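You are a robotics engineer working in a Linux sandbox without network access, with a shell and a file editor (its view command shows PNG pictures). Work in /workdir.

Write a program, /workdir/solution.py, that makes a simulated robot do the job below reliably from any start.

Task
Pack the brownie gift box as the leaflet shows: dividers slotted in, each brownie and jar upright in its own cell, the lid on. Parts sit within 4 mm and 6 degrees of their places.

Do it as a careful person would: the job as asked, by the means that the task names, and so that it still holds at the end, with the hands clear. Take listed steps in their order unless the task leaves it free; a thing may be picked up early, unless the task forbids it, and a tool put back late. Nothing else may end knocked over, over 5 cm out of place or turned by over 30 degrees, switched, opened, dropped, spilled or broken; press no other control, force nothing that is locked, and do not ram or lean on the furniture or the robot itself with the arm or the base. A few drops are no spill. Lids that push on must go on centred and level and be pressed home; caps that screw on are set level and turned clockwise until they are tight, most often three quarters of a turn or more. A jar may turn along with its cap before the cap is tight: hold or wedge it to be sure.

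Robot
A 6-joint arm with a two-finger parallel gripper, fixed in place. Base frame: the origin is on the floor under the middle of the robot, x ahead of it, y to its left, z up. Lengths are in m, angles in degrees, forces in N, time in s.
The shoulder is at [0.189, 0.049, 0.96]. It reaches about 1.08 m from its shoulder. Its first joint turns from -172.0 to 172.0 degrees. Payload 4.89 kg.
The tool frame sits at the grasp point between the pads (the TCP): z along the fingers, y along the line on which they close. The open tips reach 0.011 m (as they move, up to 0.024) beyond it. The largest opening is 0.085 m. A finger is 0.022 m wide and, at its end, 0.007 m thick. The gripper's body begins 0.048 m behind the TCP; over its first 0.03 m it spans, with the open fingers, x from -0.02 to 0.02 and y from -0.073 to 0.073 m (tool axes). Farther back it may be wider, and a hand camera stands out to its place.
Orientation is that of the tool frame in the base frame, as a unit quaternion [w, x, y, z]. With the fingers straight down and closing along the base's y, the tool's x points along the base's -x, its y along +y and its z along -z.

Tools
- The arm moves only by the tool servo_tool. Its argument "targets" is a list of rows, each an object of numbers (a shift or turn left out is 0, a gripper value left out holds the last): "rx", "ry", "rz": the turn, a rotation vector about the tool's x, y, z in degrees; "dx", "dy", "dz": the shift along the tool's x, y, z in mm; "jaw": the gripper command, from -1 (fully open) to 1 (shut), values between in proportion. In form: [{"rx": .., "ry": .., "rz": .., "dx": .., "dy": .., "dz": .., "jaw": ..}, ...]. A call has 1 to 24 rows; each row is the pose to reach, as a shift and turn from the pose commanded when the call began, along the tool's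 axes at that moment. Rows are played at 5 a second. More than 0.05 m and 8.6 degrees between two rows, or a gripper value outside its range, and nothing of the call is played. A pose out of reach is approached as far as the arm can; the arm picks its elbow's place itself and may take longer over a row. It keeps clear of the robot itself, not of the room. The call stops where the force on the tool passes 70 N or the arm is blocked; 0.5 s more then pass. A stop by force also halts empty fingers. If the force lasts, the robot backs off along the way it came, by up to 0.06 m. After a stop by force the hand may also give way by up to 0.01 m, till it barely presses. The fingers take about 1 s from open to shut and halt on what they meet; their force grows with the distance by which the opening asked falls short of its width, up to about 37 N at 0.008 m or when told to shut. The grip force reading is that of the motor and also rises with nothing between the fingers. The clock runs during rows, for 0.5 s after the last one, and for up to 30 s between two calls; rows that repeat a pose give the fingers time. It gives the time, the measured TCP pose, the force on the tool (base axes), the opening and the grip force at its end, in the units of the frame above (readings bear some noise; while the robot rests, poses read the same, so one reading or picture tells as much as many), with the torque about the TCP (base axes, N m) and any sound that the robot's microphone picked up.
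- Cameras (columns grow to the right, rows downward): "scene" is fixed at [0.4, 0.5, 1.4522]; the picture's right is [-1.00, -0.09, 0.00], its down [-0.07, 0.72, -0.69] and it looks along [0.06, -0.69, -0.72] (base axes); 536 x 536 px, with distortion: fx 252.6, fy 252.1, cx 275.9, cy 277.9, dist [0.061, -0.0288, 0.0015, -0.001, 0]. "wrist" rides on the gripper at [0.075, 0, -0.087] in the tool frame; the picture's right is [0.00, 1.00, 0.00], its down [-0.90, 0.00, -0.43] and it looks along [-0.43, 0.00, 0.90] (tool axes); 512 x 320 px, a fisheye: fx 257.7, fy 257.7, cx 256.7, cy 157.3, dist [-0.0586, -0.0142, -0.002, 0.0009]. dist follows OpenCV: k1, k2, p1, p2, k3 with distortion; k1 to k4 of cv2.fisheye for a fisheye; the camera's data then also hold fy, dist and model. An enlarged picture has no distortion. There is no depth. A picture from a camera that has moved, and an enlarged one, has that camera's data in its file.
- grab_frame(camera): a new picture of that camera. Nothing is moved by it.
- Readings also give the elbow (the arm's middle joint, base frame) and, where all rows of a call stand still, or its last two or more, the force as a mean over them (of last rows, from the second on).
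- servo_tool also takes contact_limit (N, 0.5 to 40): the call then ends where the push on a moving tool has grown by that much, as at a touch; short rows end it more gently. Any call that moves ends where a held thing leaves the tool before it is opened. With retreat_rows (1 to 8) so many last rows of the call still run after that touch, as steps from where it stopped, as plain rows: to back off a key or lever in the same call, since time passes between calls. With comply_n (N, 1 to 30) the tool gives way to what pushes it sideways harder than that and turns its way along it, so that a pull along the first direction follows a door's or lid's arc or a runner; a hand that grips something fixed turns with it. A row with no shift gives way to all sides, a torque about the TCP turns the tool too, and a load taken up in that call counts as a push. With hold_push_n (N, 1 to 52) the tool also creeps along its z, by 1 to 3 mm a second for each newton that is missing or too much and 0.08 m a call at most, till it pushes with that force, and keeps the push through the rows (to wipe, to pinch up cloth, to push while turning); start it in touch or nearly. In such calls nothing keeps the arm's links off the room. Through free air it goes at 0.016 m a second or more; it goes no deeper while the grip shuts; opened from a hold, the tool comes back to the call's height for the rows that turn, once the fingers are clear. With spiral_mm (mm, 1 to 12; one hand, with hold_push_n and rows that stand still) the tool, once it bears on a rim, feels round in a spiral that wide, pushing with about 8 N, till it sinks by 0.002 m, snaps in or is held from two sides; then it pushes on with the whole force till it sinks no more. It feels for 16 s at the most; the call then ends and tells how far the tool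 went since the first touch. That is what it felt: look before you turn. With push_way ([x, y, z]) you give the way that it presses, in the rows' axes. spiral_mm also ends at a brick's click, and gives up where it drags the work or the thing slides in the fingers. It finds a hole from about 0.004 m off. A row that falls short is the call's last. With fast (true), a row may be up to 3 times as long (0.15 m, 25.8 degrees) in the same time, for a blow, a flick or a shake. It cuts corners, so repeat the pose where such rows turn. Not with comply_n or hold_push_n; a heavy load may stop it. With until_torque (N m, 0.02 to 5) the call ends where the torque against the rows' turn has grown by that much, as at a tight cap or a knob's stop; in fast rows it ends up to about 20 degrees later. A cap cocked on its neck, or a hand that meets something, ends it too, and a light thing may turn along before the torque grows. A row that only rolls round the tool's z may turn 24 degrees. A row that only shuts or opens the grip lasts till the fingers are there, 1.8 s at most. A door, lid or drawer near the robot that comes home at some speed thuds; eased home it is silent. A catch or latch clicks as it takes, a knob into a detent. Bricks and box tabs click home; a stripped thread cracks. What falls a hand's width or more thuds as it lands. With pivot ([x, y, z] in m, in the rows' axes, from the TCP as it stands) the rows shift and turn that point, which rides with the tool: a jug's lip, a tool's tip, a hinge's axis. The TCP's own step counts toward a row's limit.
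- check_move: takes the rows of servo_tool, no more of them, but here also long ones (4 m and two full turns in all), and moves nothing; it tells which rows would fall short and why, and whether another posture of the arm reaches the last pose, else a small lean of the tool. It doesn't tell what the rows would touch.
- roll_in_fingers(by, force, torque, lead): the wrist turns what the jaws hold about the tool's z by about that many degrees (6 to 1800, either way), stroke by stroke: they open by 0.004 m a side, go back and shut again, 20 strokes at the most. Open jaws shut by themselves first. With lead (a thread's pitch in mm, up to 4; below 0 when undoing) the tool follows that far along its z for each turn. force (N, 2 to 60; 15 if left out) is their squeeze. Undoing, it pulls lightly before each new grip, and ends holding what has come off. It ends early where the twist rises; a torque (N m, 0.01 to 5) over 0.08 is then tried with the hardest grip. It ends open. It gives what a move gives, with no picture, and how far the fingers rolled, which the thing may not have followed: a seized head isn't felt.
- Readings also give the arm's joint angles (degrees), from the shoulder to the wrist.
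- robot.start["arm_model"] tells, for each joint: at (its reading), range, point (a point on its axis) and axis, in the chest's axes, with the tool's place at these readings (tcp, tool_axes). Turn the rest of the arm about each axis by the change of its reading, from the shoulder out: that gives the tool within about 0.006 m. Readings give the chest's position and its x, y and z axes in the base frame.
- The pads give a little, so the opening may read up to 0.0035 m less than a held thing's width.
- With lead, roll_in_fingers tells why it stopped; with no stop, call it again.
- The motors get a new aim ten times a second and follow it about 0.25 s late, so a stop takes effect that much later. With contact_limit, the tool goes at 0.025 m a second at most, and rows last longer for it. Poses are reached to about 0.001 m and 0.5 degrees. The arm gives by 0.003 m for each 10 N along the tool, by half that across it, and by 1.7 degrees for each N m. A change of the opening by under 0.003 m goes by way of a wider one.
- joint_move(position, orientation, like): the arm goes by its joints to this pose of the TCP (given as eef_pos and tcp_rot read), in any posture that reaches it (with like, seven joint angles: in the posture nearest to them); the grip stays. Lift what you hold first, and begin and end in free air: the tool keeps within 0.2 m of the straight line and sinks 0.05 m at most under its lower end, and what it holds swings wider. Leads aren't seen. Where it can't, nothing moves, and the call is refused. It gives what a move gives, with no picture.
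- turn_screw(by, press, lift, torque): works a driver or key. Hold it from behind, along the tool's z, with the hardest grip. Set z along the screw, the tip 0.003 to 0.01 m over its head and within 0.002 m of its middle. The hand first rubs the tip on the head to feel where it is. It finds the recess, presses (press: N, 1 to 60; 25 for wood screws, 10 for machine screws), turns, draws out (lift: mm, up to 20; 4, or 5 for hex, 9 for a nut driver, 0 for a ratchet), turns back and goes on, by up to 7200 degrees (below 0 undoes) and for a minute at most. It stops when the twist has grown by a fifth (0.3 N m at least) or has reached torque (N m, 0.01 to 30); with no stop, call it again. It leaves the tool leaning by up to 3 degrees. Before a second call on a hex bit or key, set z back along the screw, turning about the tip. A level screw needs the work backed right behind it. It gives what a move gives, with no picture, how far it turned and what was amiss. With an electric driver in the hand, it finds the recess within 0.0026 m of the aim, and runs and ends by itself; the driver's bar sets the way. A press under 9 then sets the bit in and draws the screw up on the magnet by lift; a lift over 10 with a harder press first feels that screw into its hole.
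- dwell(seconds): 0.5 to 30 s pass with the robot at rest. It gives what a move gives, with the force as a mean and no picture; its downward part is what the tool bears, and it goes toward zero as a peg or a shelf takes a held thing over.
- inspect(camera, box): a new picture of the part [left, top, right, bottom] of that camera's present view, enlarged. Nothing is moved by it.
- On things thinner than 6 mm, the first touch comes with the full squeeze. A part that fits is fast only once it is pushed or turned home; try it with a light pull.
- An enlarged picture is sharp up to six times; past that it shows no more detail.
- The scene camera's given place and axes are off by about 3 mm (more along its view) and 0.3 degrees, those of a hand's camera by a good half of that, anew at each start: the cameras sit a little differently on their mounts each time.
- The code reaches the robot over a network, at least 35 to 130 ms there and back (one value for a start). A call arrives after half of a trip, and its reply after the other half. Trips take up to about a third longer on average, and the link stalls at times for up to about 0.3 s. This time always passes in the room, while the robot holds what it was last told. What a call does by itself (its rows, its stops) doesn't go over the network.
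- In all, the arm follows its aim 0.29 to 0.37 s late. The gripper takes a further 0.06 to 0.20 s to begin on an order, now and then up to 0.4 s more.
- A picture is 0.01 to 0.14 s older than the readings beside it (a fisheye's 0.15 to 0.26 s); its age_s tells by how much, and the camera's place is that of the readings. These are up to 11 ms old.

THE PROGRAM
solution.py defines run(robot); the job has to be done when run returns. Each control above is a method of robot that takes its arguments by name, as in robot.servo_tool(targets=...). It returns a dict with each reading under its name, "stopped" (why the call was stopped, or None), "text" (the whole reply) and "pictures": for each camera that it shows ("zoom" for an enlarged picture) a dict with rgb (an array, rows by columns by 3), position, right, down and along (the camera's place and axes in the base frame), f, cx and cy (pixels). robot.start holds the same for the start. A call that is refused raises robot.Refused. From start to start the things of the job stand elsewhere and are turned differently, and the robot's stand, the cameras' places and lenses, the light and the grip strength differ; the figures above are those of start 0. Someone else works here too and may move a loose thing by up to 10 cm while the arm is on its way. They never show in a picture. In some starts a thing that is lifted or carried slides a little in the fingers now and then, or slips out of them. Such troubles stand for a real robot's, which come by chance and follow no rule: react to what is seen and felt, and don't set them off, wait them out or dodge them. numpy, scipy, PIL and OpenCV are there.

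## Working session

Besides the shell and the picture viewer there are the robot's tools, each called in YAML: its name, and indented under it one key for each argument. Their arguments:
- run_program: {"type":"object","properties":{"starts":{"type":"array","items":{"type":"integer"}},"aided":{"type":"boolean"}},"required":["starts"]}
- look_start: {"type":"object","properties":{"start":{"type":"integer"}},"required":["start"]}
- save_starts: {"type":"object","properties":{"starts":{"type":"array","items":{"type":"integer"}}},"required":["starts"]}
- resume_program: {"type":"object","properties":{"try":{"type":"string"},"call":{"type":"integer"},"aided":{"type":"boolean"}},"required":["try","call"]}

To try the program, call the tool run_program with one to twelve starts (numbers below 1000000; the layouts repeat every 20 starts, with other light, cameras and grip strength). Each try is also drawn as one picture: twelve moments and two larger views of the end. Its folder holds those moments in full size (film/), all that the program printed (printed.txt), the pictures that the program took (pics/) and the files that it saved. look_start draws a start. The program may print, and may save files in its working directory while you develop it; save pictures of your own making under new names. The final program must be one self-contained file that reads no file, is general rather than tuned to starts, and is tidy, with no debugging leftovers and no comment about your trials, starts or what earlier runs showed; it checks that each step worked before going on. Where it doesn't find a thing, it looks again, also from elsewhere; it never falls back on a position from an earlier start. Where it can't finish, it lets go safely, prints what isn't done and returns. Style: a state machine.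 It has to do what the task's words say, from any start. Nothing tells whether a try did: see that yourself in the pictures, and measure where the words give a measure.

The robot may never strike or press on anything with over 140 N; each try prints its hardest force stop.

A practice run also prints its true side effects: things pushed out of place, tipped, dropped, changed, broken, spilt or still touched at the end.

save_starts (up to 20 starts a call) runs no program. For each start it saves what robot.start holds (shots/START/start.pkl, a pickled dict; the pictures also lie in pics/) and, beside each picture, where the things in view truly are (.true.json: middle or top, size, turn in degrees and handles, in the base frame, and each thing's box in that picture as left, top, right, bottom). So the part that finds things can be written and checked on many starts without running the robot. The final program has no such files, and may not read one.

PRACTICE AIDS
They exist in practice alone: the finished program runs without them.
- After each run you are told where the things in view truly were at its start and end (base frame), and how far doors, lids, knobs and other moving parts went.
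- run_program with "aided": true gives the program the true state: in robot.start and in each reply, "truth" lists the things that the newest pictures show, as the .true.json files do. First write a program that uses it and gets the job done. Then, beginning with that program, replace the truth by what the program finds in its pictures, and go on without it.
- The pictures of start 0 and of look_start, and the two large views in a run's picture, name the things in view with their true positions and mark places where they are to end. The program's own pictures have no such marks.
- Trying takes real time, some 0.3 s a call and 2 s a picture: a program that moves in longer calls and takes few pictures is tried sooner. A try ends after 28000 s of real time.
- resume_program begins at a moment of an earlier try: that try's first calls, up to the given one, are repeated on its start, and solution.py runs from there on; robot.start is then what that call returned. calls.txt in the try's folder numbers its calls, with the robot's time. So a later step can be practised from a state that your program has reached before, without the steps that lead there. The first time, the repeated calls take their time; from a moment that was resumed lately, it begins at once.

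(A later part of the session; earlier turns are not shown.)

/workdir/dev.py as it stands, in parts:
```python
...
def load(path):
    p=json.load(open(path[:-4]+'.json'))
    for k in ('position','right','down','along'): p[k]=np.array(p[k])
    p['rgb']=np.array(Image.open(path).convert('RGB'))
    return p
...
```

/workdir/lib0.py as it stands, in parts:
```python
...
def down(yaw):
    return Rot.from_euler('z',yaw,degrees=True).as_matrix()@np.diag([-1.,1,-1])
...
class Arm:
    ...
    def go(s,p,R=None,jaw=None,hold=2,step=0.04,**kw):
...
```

View /workdir/v/a.png

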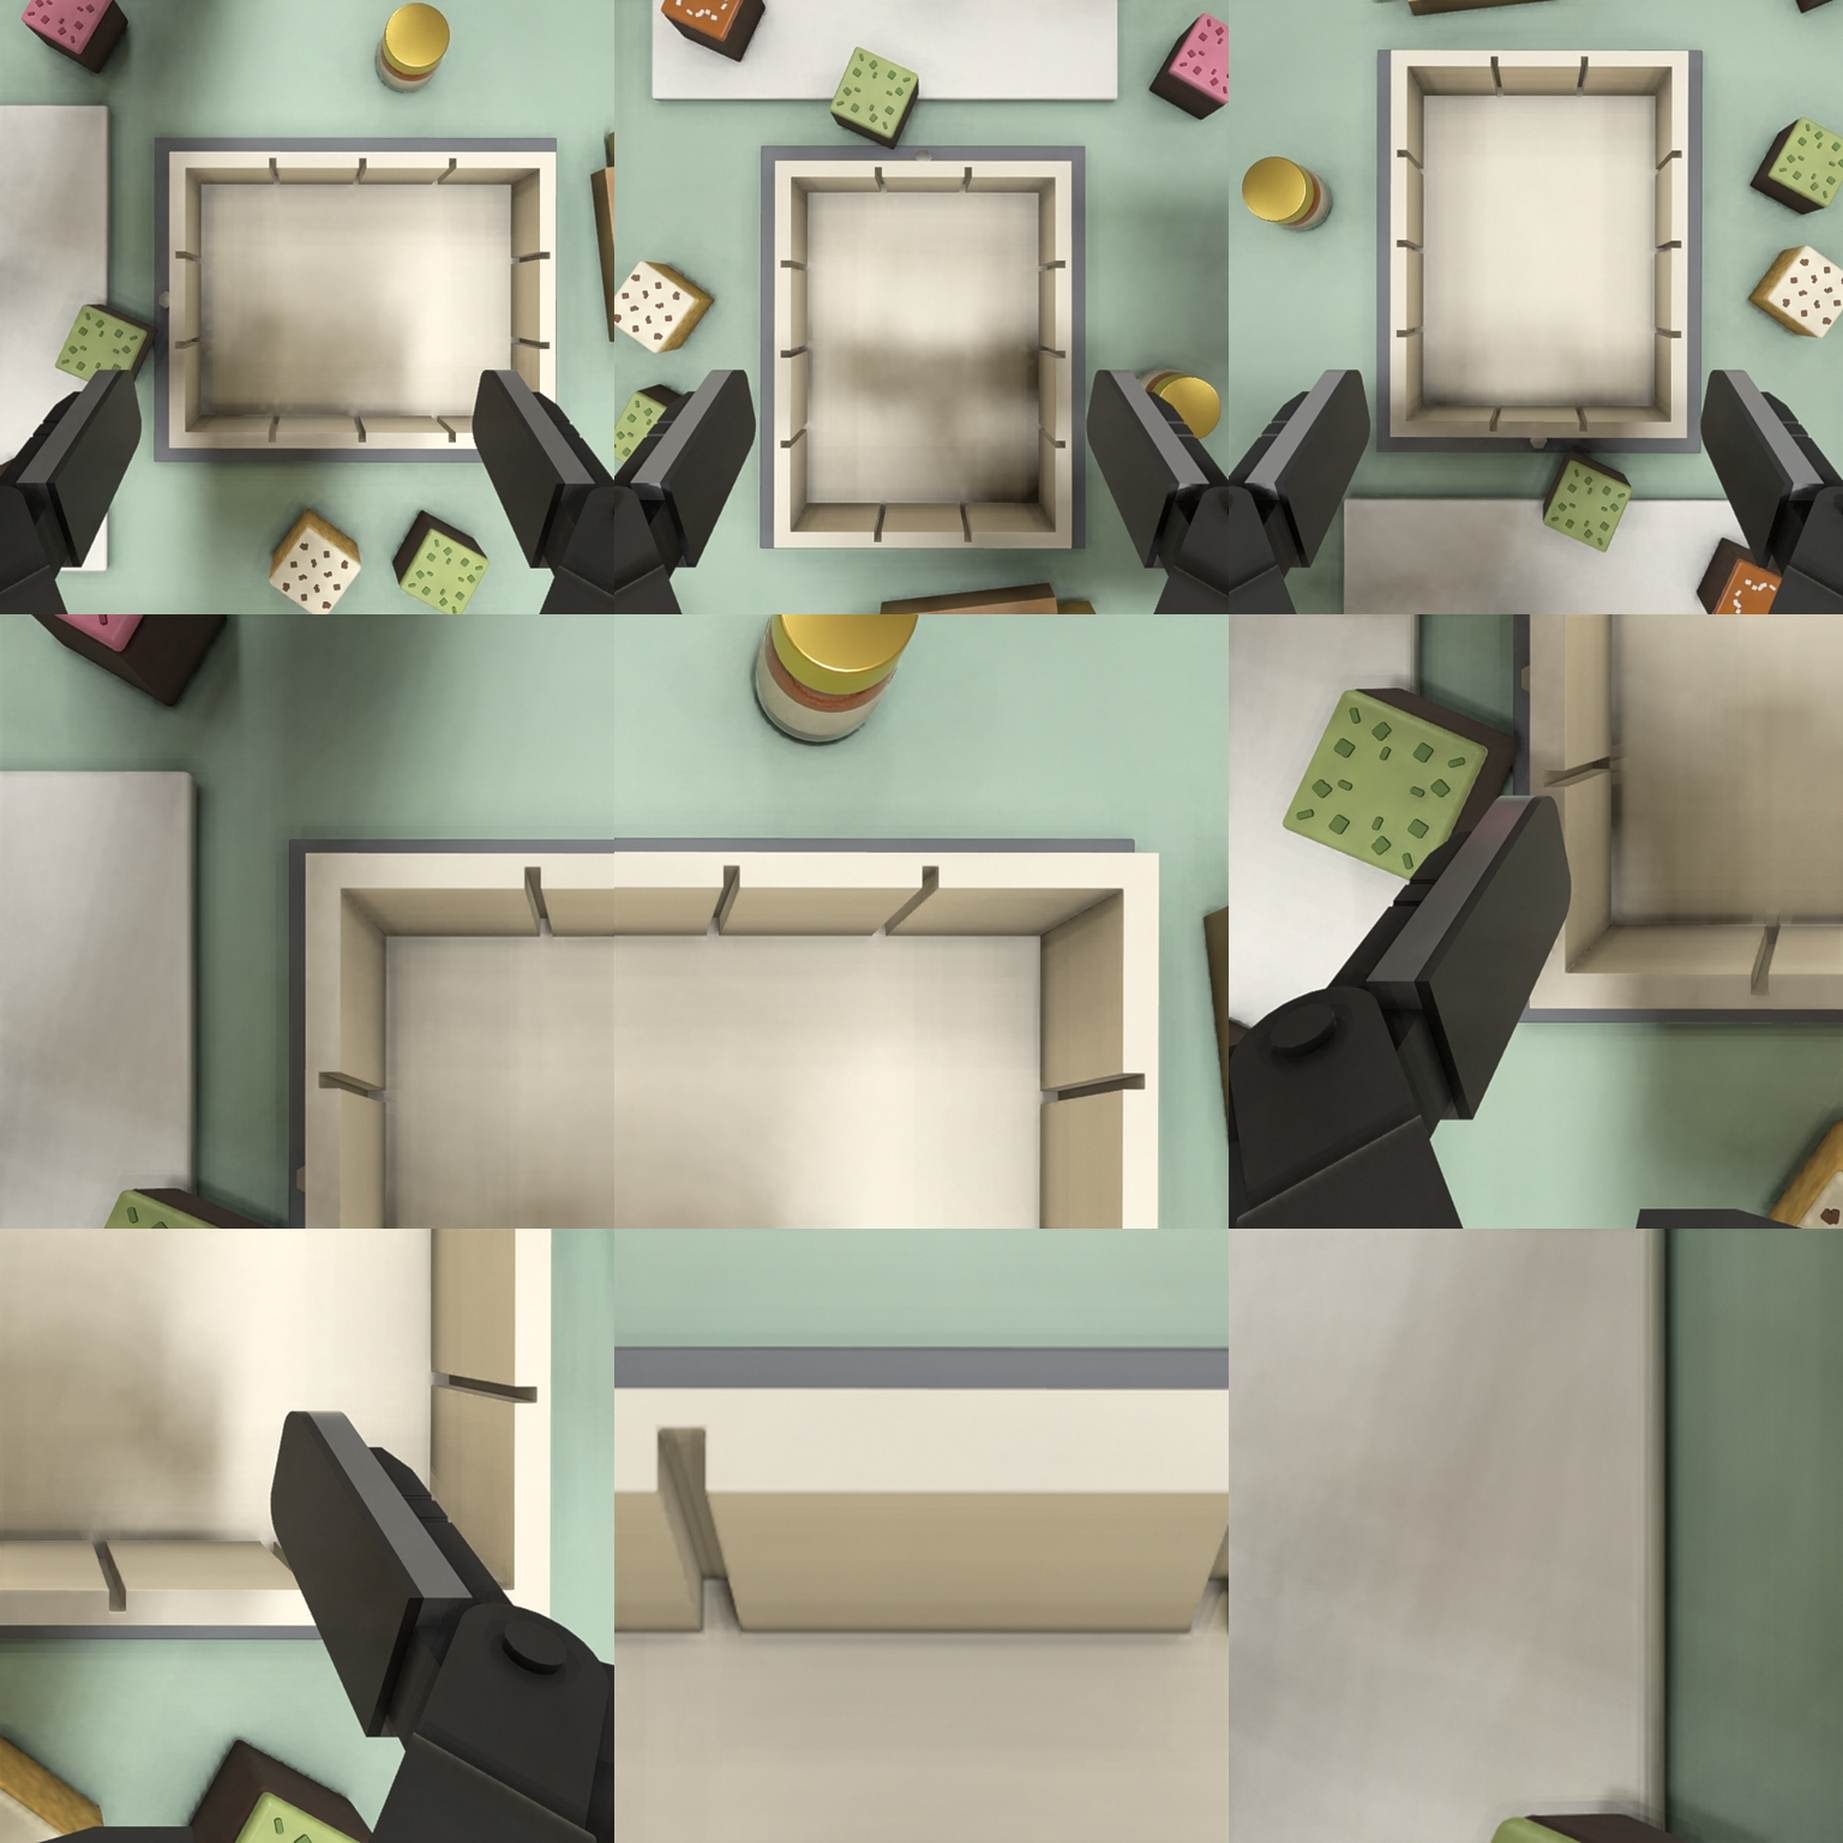

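View /workdir/v/b.png

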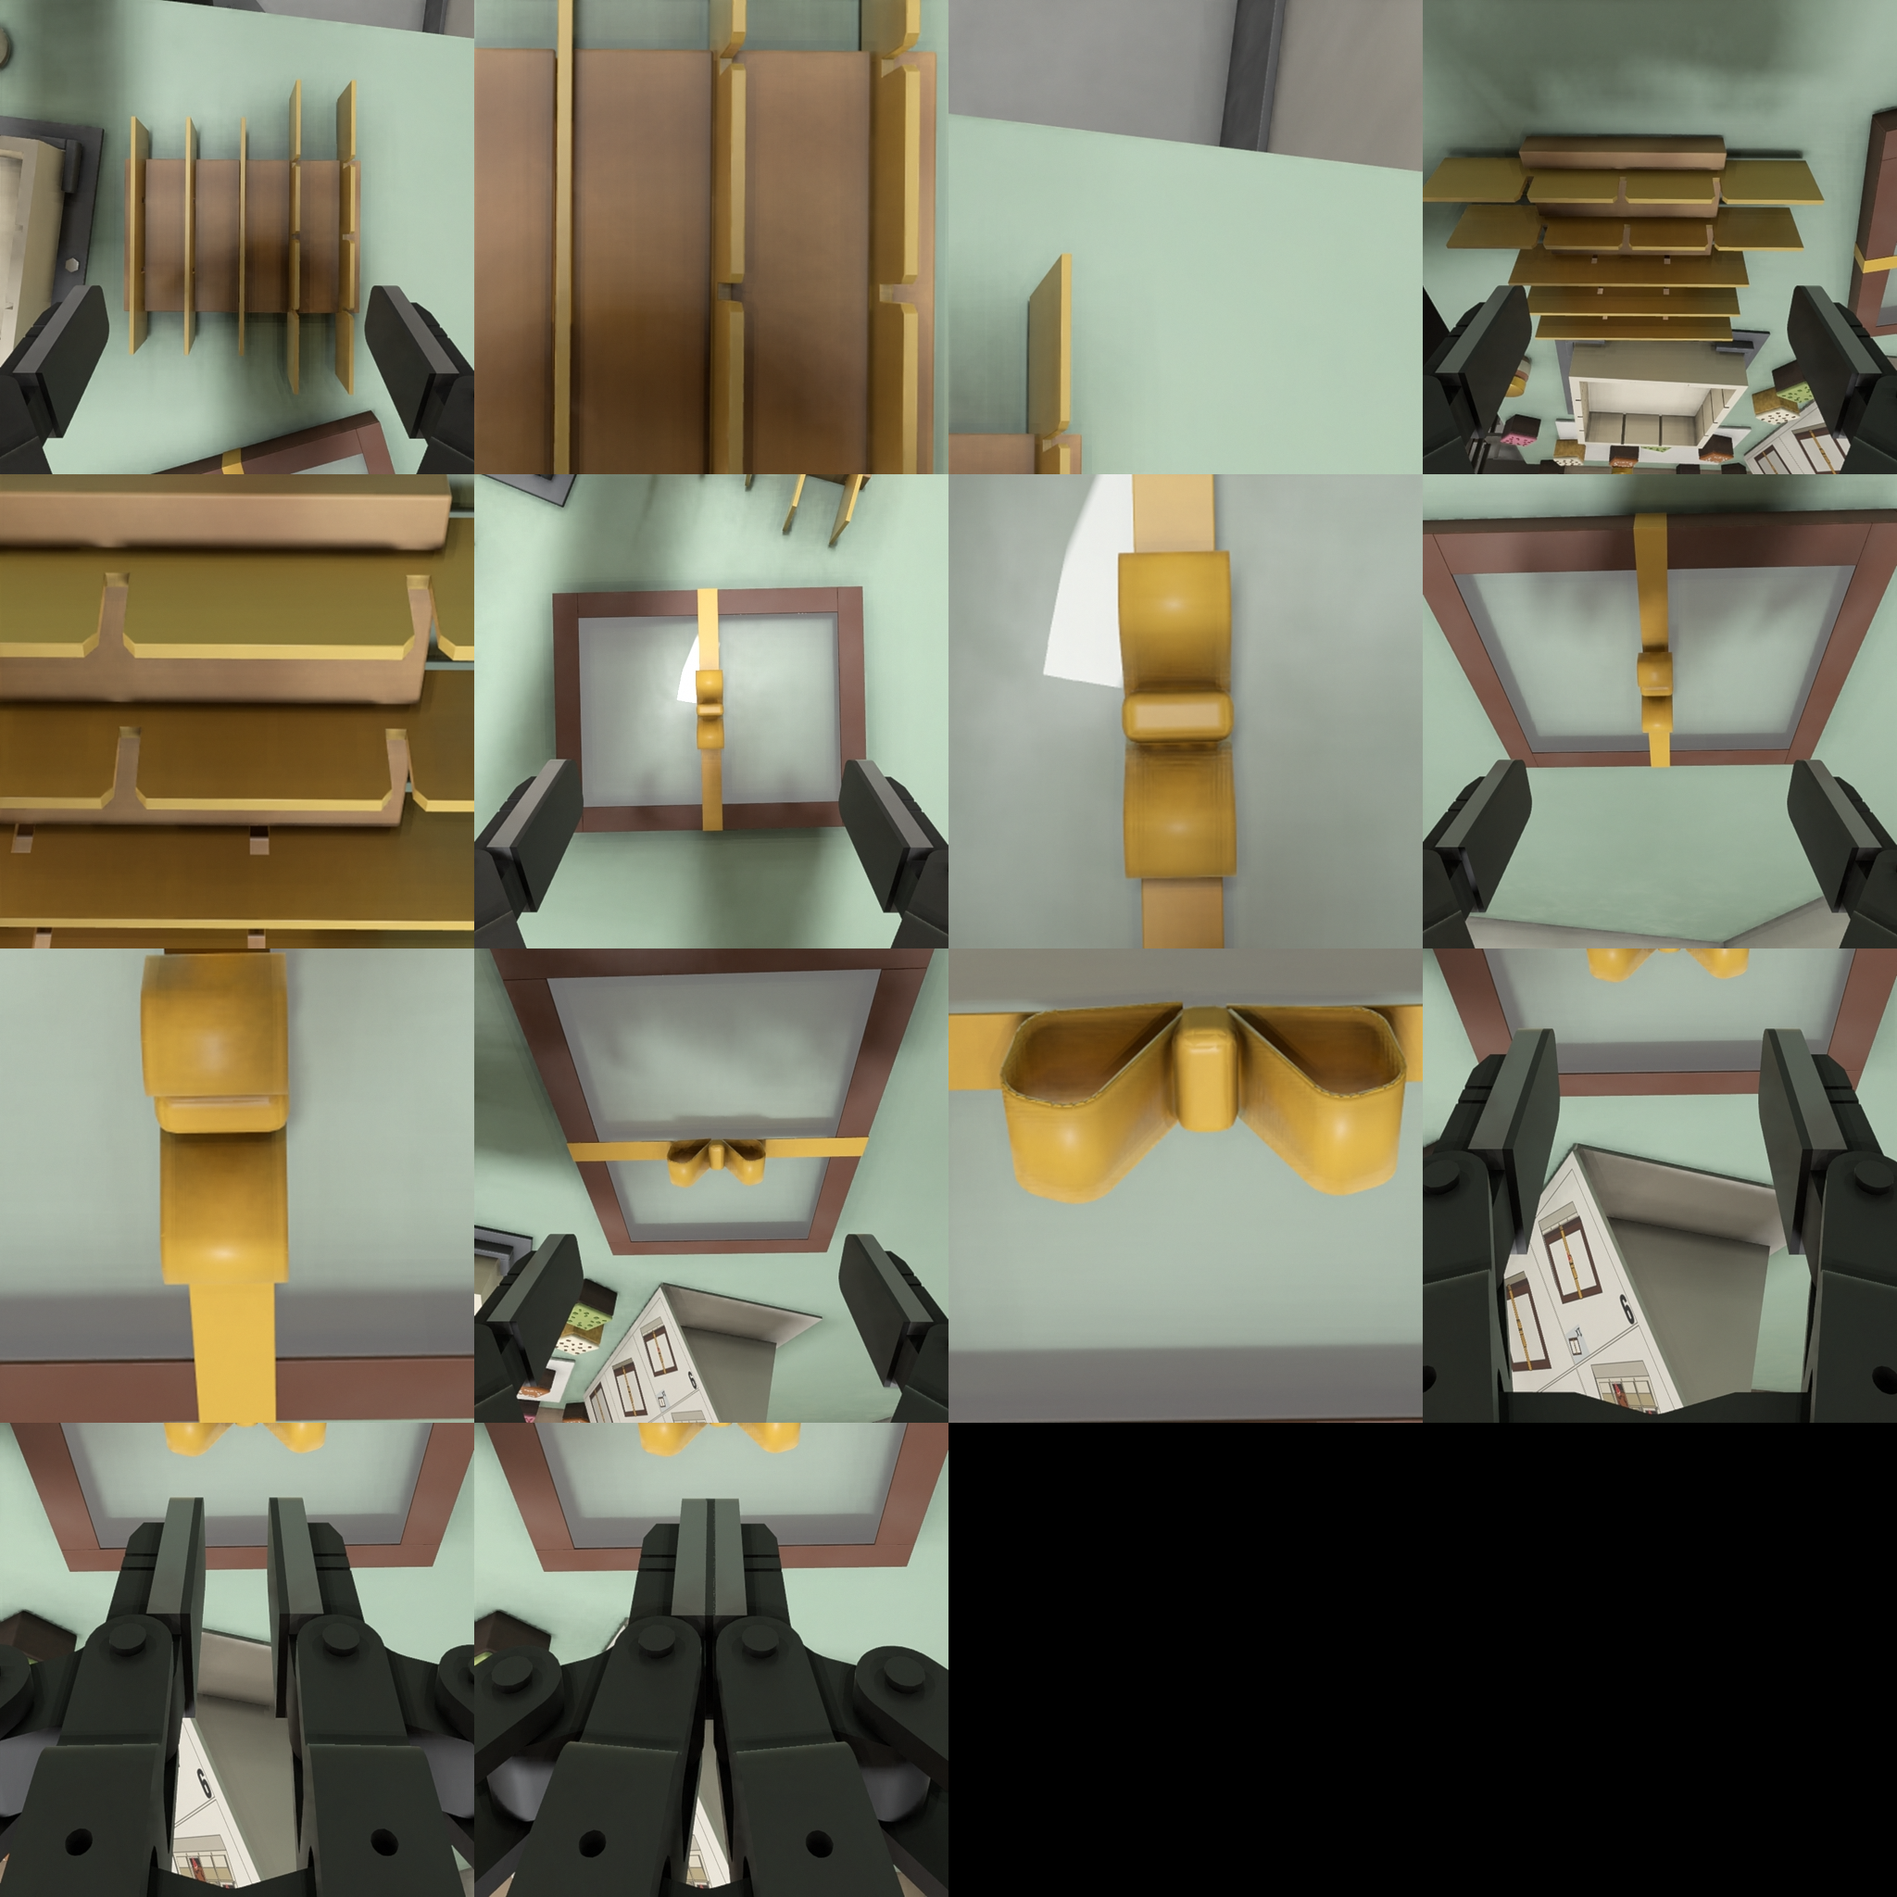

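```bash
cd /workdir; cat > t_box.py <<'EOF'
from dev import *
from scipy.spatial.transform import Rotation as Rot
from scipy.optimize import least_squares
from scipy.ndimage import map_coordinates, gaussian_filter
P=[load(f'runs/004_start12/pics/{n:03d}_zoom.png') for n in (2,5,9,12,13,14,15,16)]
for p in P:
    p['g']=gaussian_filter(p['rgb'].astype(float).mean(2),0.7)
    p['dark']=cv2.dilate((p['rgb'].max(2)<70).astype(np.uint8),np.ones((9,9)))
def pr(p,X,c):
    R=np.array([p['right'],p['down'],p['along']]).T
    o=p['position']+R@c[:3]; R=R@Rot.from_rotvec(c[3:6]).as_matrix()
    q=(X-o)@R
    return q[...,:2]/q[...,2:]*p['f']*(1+c[6])+[p['cx'],p['cy']]
def model(d):
    a,b,ai,bi,sw,sd,zf,pitch=d
    E=[]
    def seg(p,q,n,pol,z=0):
        for t in (np.arange(n)+.5)/n: 
            x=np.array(p)*(1-t)+np.array(q)*t; e=np.array(q)-np.array(p); e=e/np.linalg.norm(e)
            E.append([*x,z,*e,0,pol])
    for s in (1,-1):
        seg((s*a,-b*.95),(s*a,b*.95),30,0);seg((-a*.95,s*b),(a*.95,s*b),24,0)
        for y in (-1.5,-.5,.5,1.5):
            seg((s*ai,y*pitch-.018),(s*ai,y*pitch+.018),6,0); seg((s*ai,y*pitch-.018),(s*ai,y*pitch+.018),3,1,zf)
        for x in (-1,0,1):
            seg((x*pitch-.018,s*bi),(x*pitch+.018,s*bi),6,0); seg((x*pitch-.018,s*bi),(x*pitch+.018,s*bi),3,1,zf)
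        for y in (-1,0,1):
            for k in (1,-1): seg((s*(ai+.001),y*pitch+k*sw/2),(s*(ai+sd-.001),y*pitch+k*sw/2),3,2)
            seg((s*(ai+sd),y*pitch-.001),(s*(ai+sd),y*pitch+.001),2,2)
        for x in (-.5,.5):
            for k in (1,-1): seg((x*pitch+k*sw/2,s*(bi+.001)),(x*pitch+k*sw/2,s*(bi+sd-.001)),3,2)
            seg((x*pitch-.001,s*(bi+sd)),(x*pitch+.001,s*(bi+sd)),2,2)
    return np.array(E)
def world(x):
    E=model(x[13:21]); R=Rot.from_rotvec(x[3:6]).as_matrix()
    return E[:,:3]@R.T+x[:3],E[:,3:6]@R.T,E[:,6]
x=np.array([.507,-.072,.785,0,0,0, 0,0,0,0,0,0,0, .0825,.1075,.0735,.0985,.004,.0055,-.038,.05])
import sys
for it,rng in enumerate([.005,.004,.002,.0012,.0008,.0008]):
    X,D,K=world(x); obs=[]
    for p in P:
        u=pr(p,X,x[6:13]); t=pr(p,X+D*.001,x[6:13])-u; sc=np.linalg.norm(t,axis=1)*1000; t/=np.linalg.norm(t,axis=1)[:,None]; n=t[:,::-1]*[1,-1]
        s=np.linspace(-1,1,81)[None]*np.maximum(rng*sc,2.5)[:,None]
        q=u[:,None]+s[...,None]*n[:,None]
        f=lambda q:map_coordinates(p['g'],[q[...,1],q[...,0]],order=3,mode='nearest')
        g=np.abs(f(q+.5*n[:,None])-f(q-.5*n[:,None])); k=g.argmax(1); i=np.arange(len(k))
        ok=(u>8).all(1)&(u<504).all(1)&(g[i,k]>4)&(k>0)&(k<80)&((K!=2)|(it>1))
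        ui=np.clip(u,0,511).astype(int); ok&=p['dark'][ui[:,1],ui[:,0]]==0
        obs.append((ok,q[i,k],n,sc))
    free=list(range(12))+([13,14,15,16,19] if it>0 else [])+([17,18] if it>1 else [])
    if len(sys.argv)>1 and it>2: free+=[12]
    def res(v,split=False):
        y=x.copy();y[free]=v; X,_,_=world(y)
        r=[(((pr(p,X,y[6:13])-q)*n).sum(1)/sc*1000)[ok] for p,(ok,q,n,sc) in zip(P,obs)]
        return r if split else np.concatenate(r+[y[6:9]/.002*.3,y[9:12]/.003*.3])
    r=least_squares(res,x[free],loss='cauchy',f_scale=rng*100,x_scale=.001); x[free]=r.x
    print(np.round(x[:3],4),np.round(np.degrees(x[3:6]),3),np.round(x[6:9]*1000,2),np.round(np.degrees(x[9:12]),3),np.round(x[12],4),np.round(x[13:]*1000,2),[round(float(np.median(np.abs(a))),3) for a in res(r.x,True)])
for a,(ok,q,n,sc) in zip(res(r.x,True),obs):
    A=n[ok]; g=np.abs(a)<.5
    print(np.round(np.linalg.lstsq(A[g],a[g],rcond=None)[0],3),g.sum())
EOF
python3 t_box.py;python3 t_box.py f
```

```text
[ 0.51   -0.0692  0.7898] [ 0.172 -0.28  -0.008] [-0.25 -0.99 -1.77] [-0.329  0.194  0.004] 0.0 [ 82.5 107.5  73.5  98.5   4.    5.5 -38.   50. ] [0.084, 0.119, 0.138, 0.129, 0.039, 0.259, 0.116, 0.073]
[ 0.51   -0.0686  0.7881] [ 0.016 -0.169 -0.006] [ 0.86 -0.81 -0.64] [-0.283 -0.02   0.01 ] 0.0 [ 82.7  107.43  73.78  99.76   4.     5.5  -38.49  50.  ] [0.063, 0.077, 0.072, 0.057, 0.043, 0.181, 0.106, 0.057]
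[ 0.51   -0.0687  0.7878] [ 0.024 -0.14  -0.016] [ 0.82 -0.86 -0.28] [-0.292 -0.01   0.01 ] 0.0 [ 82.68 107.53  73.76  99.67   2.22   3.65 -38.51  50.  ] [0.058, 0.085, 0.058, 0.019, 0.019, 0.135, 0.03, 0.098]
[ 0.51   -0.0686  0.7877] [ 0.034 -0.141 -0.007] [ 0.75 -0.82 -0.18] [-0.284  0.003  0.006] 0.0 [ 82.66 107.32  73.74  99.86   1.73   3.64 -38.51  50.  ] [0.047, 0.076, 0.053, 0.025, 0.022, 0.059, 0.04, 0.096]
[ 0.51   -0.0687  0.7876] [ 0.015 -0.124 -0.003] [ 0.77 -0.81 -0.09] [-0.279 -0.002  0.004] 0.0 [ 82.66 107.49  73.75  99.74   1.69   3.62 -38.58  50.  ] [0.042, 0.061, 0.046, 0.018, 0.02, 0.089, 0.041, 0.105]
[ 0.51   -0.0686  0.7877] [ 0.022 -0.116 -0.005] [ 0.74 -0.81 -0.09] [-0.281  0.006  0.004] 0.0 [ 82.65 107.29  73.74  99.9    1.73   3.65 -38.58  50.  ] [0.048, 0.076, 0.046, 0.02, 0.02, 0.081, 0.039, 0.099]
[-0.329  0.051] 102
[-0.001  0.065] 117
[-0.009 -0.159] 113
[-0.02   0.007] 28
[-0.054  0.004] 43
[ 0.032 -0.028] 17
[ 0.061 -0.106] 30
[4686.203    8.146] 17
[ 0.51   -0.0692  0.7898] [ 0.172 -0.28  -0.008] [-0.25 -0.99 -1.77] [-0.329  0.194  0.004] 0.0 [ 82.5 107.5  73.5  98.5   4.    5.5 -38.   50. ] [0.084, 0.119, 0.138, 0.129, 0.039, 0.259, 0.116, 0.073]
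[ 0.51   -0.0686  0.7881] [ 0.016 -0.169 -0.006] [ 0.86 -0.81 -0.64] [-0.283 -0.02   0.01 ] 0.0 [ 82.7  107.43  73.78  99.76   4.     5.5  -38.49  50.  ] [0.063, 0.077, 0.072, 0.057, 0.043, 0.181, 0.106, 0.057]
[ 0.51   -0.0687  0.7878] [ 0.024 -0.14  -0.016] [ 0.82 -0.86 -0.28] [-0.292 -0.01   0.01 ] 0.0 [ 82.68 107.53  73.76  99.67   2.22   3.65 -38.51  50.  ] [0.058, 0.085, 0.058, 0.019, 0.019, 0.135, 0.03, 0.098]
[ 0.5101 -0.0687  0.7879] [-0.018 -0.065 -0.008] [ 0.95 -0.1  -0.1 ] [-0.133 -0.03   0.002] -0.2381 [108.4  140.71  96.7  130.37  17.83   4.74 -38.39  50.  ] [0.06, 0.04, 0.054, 0.019, 0.031, 0.061, 0.035, 0.091]
[ 0.5102 -0.0687  0.7877] [-0.017 -0.045 -0.006] [ 1.    0.01 -0.01] [-0.108 -0.04   0.002] -0.2367 [108.25 140.55  96.58 130.34  17.32   6.1  -38.38  50.  ] [0.067, 0.056, 0.058, 0.026, 0.031, 0.07, 0.054, 0.115]
[ 0.5102 -0.0687  0.7876] [-0.033 -0.047 -0.009] [ 1.07  0.02 -0.02] [-0.108 -0.053  0.002] -0.2365 [108.23 140.55  96.56 130.29  17.33   6.08 -38.38  50.  ] [0.064, 0.061, 0.056, 0.026, 0.029, 0.1, 0.05, 0.121]
[-0.18   0.019] 112
[-0.024 -0.012] 135
[-0.013  0.257] 126
[1450.787    2.966] 27
[-0.042  0.013] 44
[-0.099 -0.035] 18
[ 0.076 -0.068] 37
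[20719.516    37.871] 21
```

```bash
cd /workdir; cat lib0.py > solution.py; cat >> solution.py <<'EOF'
def run(robot):
    a=Arm(robot)
    B=np.array([0.51,-0.07,0.85])
    M=Rot.from_euler('ZXZ',[-90,25.5,180],degrees=True).as_matrix()
    def rep(tag):
        p=robot.grab_frame(camera='wrist')['pictures']['wrist']
        Rc=np.array([p['right'],p['down'],p['along']]).T
        Rt=Rot.from_matrix(Rc@M.T).as_matrix(); pt=p['position']-Rt@[0.075,0,-0.087]
        print('   ',tag,'camtool err',np.round((pt-a.p)*1000,2),np.round(Rot.from_matrix(Rt@a.R.T).as_rotvec(degrees=True),3),' cam-eef',np.round((pt-a.last['eef_pos'])*1000,2))
    a.go(B,down(90),hold=3); rep('')
    for d in ([.0003,0,0],[.0003,0,0],[.0003,0,0],[-.0003,0,0],[-.0003,0,0],[-.0003,0,0],[0,.0003,0],[0,.0003,0],[0,-.0003,0],[0,-.0003,0],[0,0,-.002],[0,0,-.002],[0,0,-.01],[0,0,.014],[0,0,-.014],[.02,0,0],[-.02,0,0],[-.02,0,0],[.02,0,0]):
        a.go(a.p+d,hold=2); rep(d)
    for d in (.15,.15,.15,-.15,-.15,-.15,5,-5):
        a.go(a.p,Rot.from_euler('z',d,degrees=True).as_matrix()@a.R,hold=2); rep(d)
    for k in range(2):
        robot.dwell(seconds=2); rep('dwell')
    a.go(a.p+[0,0,.03],hold=0); rep('nohold');rep('again');rep('again');rep('again')
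    a.go(a.p+[0,0,-.03],hold=0,contact_limit=3); rep('contact')
EOF
```

```text
(no output)
```

run_program:
  starts: [12]

```text
start 12: the program ran to its end; ended at 53 s after 67 calls; force stops 0; side effects: none; picture: runs/005_start12/film.png
truly, at the start (base frame, m): long gold divider middle [0.464, 0.275, 0.762], turned 7.0 degrees; long gold divider middle [0.468, 0.24, 0.762], turned 7.0 degrees; short gold divider middle [0.473, 0.204, 0.762], turned 7.0 degrees; short gold divider middle [0.477, 0.168, 0.762], turned 7.0 degrees; short gold divider middle [0.481, 0.132, 0.762], turned 7.0 degrees; toffee sauce jar middle [0.494, -0.363, 0.763], turned 1.0 degrees; toffee sauce jar middle [0.356, -0.007, 0.757], turned -62.0 degrees; toffee brownie middle [0.358, -0.473, 0.755], turned 100.0 degrees; toffee brownie middle [0.637, -0.248, 0.761], turned 65.0 degrees; toffee brownie middle [0.724, -0.453, 0.755], turned -54.0 degrees; toffee brownie middle [0.493, -0.299, 0.761], turned 77.0 degrees; pistachio brownie middle [0.673, 0.011, 0.755], turned -119.0 degrees; pistachio brownie middle [0.539, -0.192, 0.761], turned -24.0 degrees; raspberry brownie middle [0.336, -0.214, 0.755], turned -120.0 degrees; raspberry brownie middle [0.63, -0.46, 0.755], turned 85.0 degrees; blondie middle [0.673, -0.066, 0.755], turned -126.0 degrees
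truly, at the end (base frame, m): long gold divider middle [0.464, 0.275, 0.762], turned 7.0 degrees; long gold divider middle [0.468, 0.24, 0.762], turned 7.0 degrees; short gold divider middle [0.473, 0.204, 0.762], turned 7.0 degrees; short gold divider middle [0.477, 0.168, 0.762], turned 7.0 degrees; short gold divider middle [0.481, 0.132, 0.762], turned 7.0 degrees; toffee sauce jar middle [0.356, -0.007, 0.757], turned -62.0 degrees; toffee brownie middle [0.358, -0.473, 0.755], turned 100.0 degrees; toffee brownie middle [0.637, -0.248, 0.761], turned 65.0 degrees; toffee brownie middle [0.493, -0.299, 0.761], turned 77.0 degrees; pistachio brownie middle [0.673, 0.011, 0.755], turned -119.0 degrees; pistachio brownie middle [0.539, -0.192, 0.761], turned -24.0 degrees; raspberry brownie middle [0.336, -0.214, 0.755], turned -120.0 degrees; raspberry brownie middle [0.63, -0.46, 0.755], turned 85.0 degrees; blondie middle [0.673, -0.066, 0.755], turned -126.0 degrees; blondie middle [0.404, -0.303, 0.761], turned 103.0 degrees; brown box lid middle [0.714, 0.251, 0.759], turned -67.0 degrees
md [ 0.51  -0.07   0.836] err mm [ 0.2 -0.7 -0.4] rot err [0.08 0.08 0.1 ] F [0.1, 0.0, -1.1] T [0.0, 0.01, 0.0] w 0.0852 0.1 None
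    0.15 camtool err [ 0.44 -0.2   0.01] [0.004 0.131 0.127]  cam-eef [0.24 0.5  0.41]
t 36.6 cmd [ 0.51  -0.07   0.836] err mm [-0.3 -0.2  0.6] rot err [ 0.08  0.08 -0.05] F [1.3, -0.5, 0.6] T [0.04, 0.02, 0.01] w 0.0852 0.0 None
    0.15 camtool err [-0.04  0.42  0.72] [ 0.011  0.137 -0.043]  cam-eef [0.26 0.62 0.12]
t 38.1 cmd [ 0.51  -0.07   0.836] err mm [-0.3 -0.2  0.6] rot err [0.08 0.08 0.1 ] F [0.3, 0.3, 0.1] T [-0.01, -0.03, 0.01] w 0.0852 0.1 None
    -0.15 camtool err [-0.05  0.52  0.72] [0.012 0.139 0.108]  cam-eef [0.25 0.72 0.12]
t 39.5 cmd [ 0.51  -0.07   0.836] err mm [-0.3 -0.2  0.6] rot err [0.08 0.08 0.25] F [0.2, 0.3, 0.3] T [-0.02, 0.0, -0.02] w 0.0852 0.1 None
    -0.15 camtool err [-0.04  0.52  0.72] [0.012 0.137 0.257]  cam-eef [0.26 0.72 0.12]
t 41.0 cmd [ 0.51  -0.07   0.836] err mm [-0.3 -0.2  0.6] rot err [ 0.08  0.08 -0.16] F [0.8, 0.2, -0.1] T [0.01, 0.01, -0.02] w 0.0852 0.0 None
    -0.15 camtool err [-0.08  0.41  0.71] [ 0.009  0.128 -0.085]  cam-eef [0.22 0.61 0.11]
t 42.5 cmd [ 0.51  -0.07   0.836] err mm [-0.3 -0.2  0.6] rot err [ 0.08  0.08 -0.06] F [-1.2, -0.2, -0.5] T [-0.03, 0.0, 0.01] w 0.0852 0.0 None
    5 camtool err [0.24 0.18 0.58] [-0.025  0.125 -0.051]  cam-eef [ 0.54  0.38 -0.02]
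t 44.0 cmd [ 0.51  -0.07   0.836] err mm [-0.2 -0.2  0.6] rot err [0.08 0.08 0.16] F [-0.5, -0.2, 0.0] T [-0.02, 0.02, -0.06] w 0.0852 0.1 None
    -5 camtool err [0.   0.41 0.71] [0.007 0.119 0.244]  cam-eef [0.2  0.61 0.11]
    dwell camtool err [-0.01  0.41  0.71] [0.007 0.12  0.25 ]  cam-eef [0.19 0.61 0.11]
    dwell camtool err [-0.01  0.41  0.71] [0.007 0.121 0.248]  cam-eef [0.19 0.61 0.11]
t 50.5 cmd [ 0.51  -0.07   0.866] err mm [ 0.3 -0.4  1. ] rot err [-0.08  0.08  0.16] F [0.3, 0.2, 0.1] T [-0.01, -0.03, 0.0] w 0.0852 0.1 None
    nohold camtool err [0.2 0.5 1.7] [0.002 0.104 0.262]  cam-eef [-0.1  0.9  0.7]
    again camtool err [0.18 0.6  1.8 ] [0.002 0.115 0.264]  cam-eef [-0.12  1.    0.8 ]
    again camtool err [0.17 0.71 1.81] [0.004 0.122 0.265]  cam-eef [-0.13  1.11  0.81]
    again camtool err [0.16 0.71 1.81] [0.007 0.126 0.269]  cam-eef [-0.14  1.11  0.81]
t 52.9 cmd [ 0.51  -0.07   0.836] err mm [0.2 0.2 0.5] rot err [0.08 0.08 0.16] F [0.3, 0.0, -0.2] T [0.01, 0.01, 0.0] w 0.0852 0.0 None
    contact camtool err [0.55 0.62 0.02] [0.012 0.128 0.271]  cam-eef [ 0.35  0.42 -0.48]
```

```bash
cd /workdir; sed 's/ F \[.*//; s/^t [0-9.]* //' runs/005_start12/printed.txt | paste - - | cut -c1-220
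```

```text
cmd [ 0.51 -0.07  0.85] err mm [-0.3  1.   1.5] rot err [ 0.08  0.08 -0.16]	     camtool err [-0.08  1.73  1.53] [ 0.02   0.121 -0.081]  cam-eef [0.22 0.73 0.03]
cmd [ 0.5103 -0.07    0.85  ] err mm [-0.1  0.1  1.4] rot err [ 0.08  0.08 -0.16]	    [0.0003, 0, 0] camtool err [0.12 0.61 1.41] [ 0.009  0.14  -0.097]  cam-eef [0.22 0.51 0.01]
cmd [ 0.5106 -0.07    0.85  ] err mm [0.7 0.7 0.2] rot err [ 0.08  0.08 -0.16]	    [0.0003, 0, 0] camtool err [0.61 1.29 0.59] [-0.009  0.13  -0.082]  cam-eef [-0.09  0.59  0.39]
cmd [ 0.5109 -0.07    0.85  ] err mm [0.4 0.7 0.2] rot err [ 0.08  0.08 -0.16]	    [0.0003, 0, 0] camtool err [0.31 1.28 0.68] [-0.014  0.13  -0.082]  cam-eef [-0.09  0.58  0.48]
cmd [ 0.5106 -0.07    0.85  ] err mm [0.7 0.7 0.2] rot err [ 0.08  0.08 -0.16]	    [-0.0003, 0, 0] camtool err [0.61 1.29 0.69] [-0.009  0.13  -0.082]  cam-eef [-0.09  0.59  0.49]
cmd [ 0.5103 -0.07    0.85  ] err mm [0.2 0.2 0.3] rot err [ 0.08  0.08 -0.16]	    [-0.0003, 0, 0] camtool err [0.01 0.71 0.91] [ 0.004  0.123 -0.076]  cam-eef [-0.19  0.51  0.61]
cmd [ 0.51 -0.07  0.85] err mm [0.5 0.2 0.3] rot err [ 0.08  0.08 -0.16]	    [-0.0003, 0, 0] camtool err [0.31 0.71 0.91] [ 0.009  0.125 -0.074]  cam-eef [-0.19  0.51  0.61]
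cmd [ 0.51   -0.0697  0.85  ] err mm [ 0.5 -0.1  0.3] rot err [ 0.08  0.08 -0.16]	    [0, 0.0003, 0] camtool err [0.31 0.41 0.91] [ 0.007  0.125 -0.074]  cam-eef [-0.19  0.51  0.61]
cmd [ 0.51   -0.0694  0.85  ] err mm [0.  0.2 0.4] rot err [ 0.08  0.08 -0.16]	    [0, 0.0003, 0] camtool err [-0.32  0.91  0.81] [ 0.009  0.147 -0.079]  cam-eef [-0.32  0.71  0.41]
cmd [ 0.51   -0.0697  0.85  ] err mm [0.  0.5 0.4] rot err [ 0.08  0.08 -0.16]	    [0, -0.0003, 0] camtool err [-0.32  1.21  0.81] [ 0.007  0.147 -0.079]  cam-eef [-0.32  0.71  0.41]
cmd [ 0.51 -0.07  0.85] err mm [-0.4 -0.5  0.4] rot err [ 0.08  0.08 -0.16]	    [0, -0.0003, 0] camtool err [-0.46 -0.1   0.7 ] [-0.001  0.117 -0.092]  cam-eef [-0.06  0.4   0.3 ]
cmd [ 0.51  -0.07   0.848] err mm [-1.4  0.2  0.3] rot err [ 0.08  0.08 -0.16]	    [0, 0, -0.002] camtool err [-1.09  0.79  0.59] [-0.006  0.137 -0.087]  cam-eef [0.31 0.59 0.29]
cmd [ 0.51  -0.07   0.846] err mm [-1.1  0.3  0.3] rot err [ 0.08  0.08 -0.16]	    [0, 0, -0.002] camtool err [-0.88  0.89  0.69] [-0.006  0.121 -0.081]  cam-eef [0.22 0.59 0.39]
cmd [ 0.51  -0.07   0.836] err mm [-0.3  0.8  0.8] rot err [ 0.08  0.08 -0.16]	    [0, 0, -0.01] camtool err [0.11 1.51 1.11] [ 0.009  0.138 -0.089]  cam-eef [0.41 0.71 0.31]
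cmd [ 0.51 -0.07  0.85] err mm [-0.7  0.1  0.2] rot err [ 0.08  0.08 -0.16]	    [0, 0, 0.014] camtool err [-0.62  0.7   0.5 ] [ 0.002  0.143 -0.07 ]  cam-eef [0.08 0.6  0.3 ]
cmd [ 0.51  -0.07   0.836] err mm [ 0.1 -0.6  1.3] rot err [ 0.08  0.08 -0.16]	    [0, 0, -0.014] camtool err [ 0.12 -0.    1.4 ] [-0.001  0.133 -0.093]  cam-eef [0.02 0.6  0.1 ]
cmd [ 0.53  -0.07   0.836] err mm [-0.5  0.1  0.6] rot err [ 0.08  0.08 -0.16]	    [0.02, 0, 0] camtool err [-0.6   0.72  0.72] [ 0.012  0.145 -0.093]  cam-eef [-0.1   0.62  0.12]
cmd [ 0.51  -0.07   0.836] err mm [ 0.3 -0.3  1.6] rot err [ 0.    0.16 -0.16]	    [-0.02, 0, 0] camtool err [0.49 0.6  1.7 ] [-0.001  0.143 -0.082]  cam-eef [0.19 0.9  0.1 ]
cmd [ 0.49  -0.07   0.836] err mm [ 0.5 -0.1 -0.1] rot err [ 0.08  0.08 -0.16]	    [-0.02, 0, 0] camtool err [0.62 0.59 0.29] [-0.006  0.132 -0.091]  cam-eef [0.12 0.69 0.39]
cmd [ 0.51  -0.07   0.836] err mm [ 0.5 -0.9  0.6] rot err [ 0.08  0.08 -0.16]	    [0.02, 0, 0] camtool err [ 0.44 -0.31  0.8 ] [-0.003  0.12  -0.091]  cam-eef [-0.06  0.59  0.2 ]
cmd [ 0.51  -0.07   0.836] err mm [ 0.4 -0.9  0.6] rot err [ 0.08  0.08 -0.31]	    0.15 camtool err [ 0.44 -0.21  0.79] [-0.009  0.12  -0.241]  cam-eef [0.04 0.69 0.19]
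cmd [ 0.51  -0.07   0.836] err mm [ 0.2 -0.7 -0.4] rot err [0.08 0.08 0.1 ]	    0.15 camtool err [ 0.44 -0.2   0.01] [0.004 0.131 0.127]  cam-eef [0.24 0.5  0.41]
cmd [ 0.51  -0.07   0.836] err mm [-0.3 -0.2  0.6] rot err [ 0.08  0.08 -0.05]	    0.15 camtool err [-0.04  0.42  0.72] [ 0.011  0.137 -0.043]  cam-eef [0.26 0.62 0.12]
cmd [ 0.51  -0.07   0.836] err mm [-0.3 -0.2  0.6] rot err [0.08 0.08 0.1 ]	    -0.15 camtool err [-0.05  0.52  0.72] [0.012 0.139 0.108]  cam-eef [0.25 0.72 0.12]
cmd [ 0.51  -0.07   0.836] err mm [-0.3 -0.2  0.6] rot err [0.08 0.08 0.25]	    -0.15 camtool err [-0.04  0.52  0.72] [0.012 0.137 0.257]  cam-eef [0.26 0.72 0.12]
cmd [ 0.51  -0.07   0.836] err mm [-0.3 -0.2  0.6] rot err [ 0.08  0.08 -0.16]	    -0.15 camtool err [-0.08  0.41  0.71] [ 0.009  0.128 -0.085]  cam-eef [0.22 0.61 0.11]
cmd [ 0.51  -0.07   0.836] err mm [-0.3 -0.2  0.6] rot err [ 0.08  0.08 -0.06]	    5 camtool err [0.24 0.18 0.58] [-0.025  0.125 -0.051]  cam-eef [ 0.54  0.38 -0.02]
cmd [ 0.51  -0.07   0.836] err mm [-0.2 -0.2  0.6] rot err [0.08 0.08 0.16]	    -5 camtool err [0.   0.41 0.71] [0.007 0.119 0.244]  cam-eef [0.2  0.61 0.11]
    dwell camtool err [-0.01  0.41  0.71] [0.007 0.12  0.25 ]  cam-eef [0.19 0.61 0.11]	    dwell camtool err [-0.01  0.41  0.71] [0.007 0.121 0.248]  cam-eef [0.19 0.61 0.11]
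cmd [ 0.51  -0.07   0.866] err mm [ 0.3 -0.4  1. ] rot err [-0.08  0.08  0.16]	    nohold camtool err [0.2 0.5 1.7] [0.002 0.104 0.262]  cam-eef [-0.1  0.9  0.7]
    again camtool err [0.18 0.6  1.8 ] [0.002 0.115 0.264]  cam-eef [-0.12  1.    0.8 ]	    again camtool err [0.17 0.71 1.81] [0.004 0.122 0.265]  cam-eef [-0.13  1.11  0.81]
    again camtool err [0.16 0.71 1.81] [0.007 0.126 0.269]  cam-eef [-0.14  1.11  0.81]	cmd [ 0.51  -0.07   0.836] err mm [0.2 0.2 0.5] rot err [0.08 0.08 0.16]
    contact camtool err [0.55 0.62 0.02] [0.012 0.128 0.271]  cam-eef [ 0.35  0.42 -0.48]	
```

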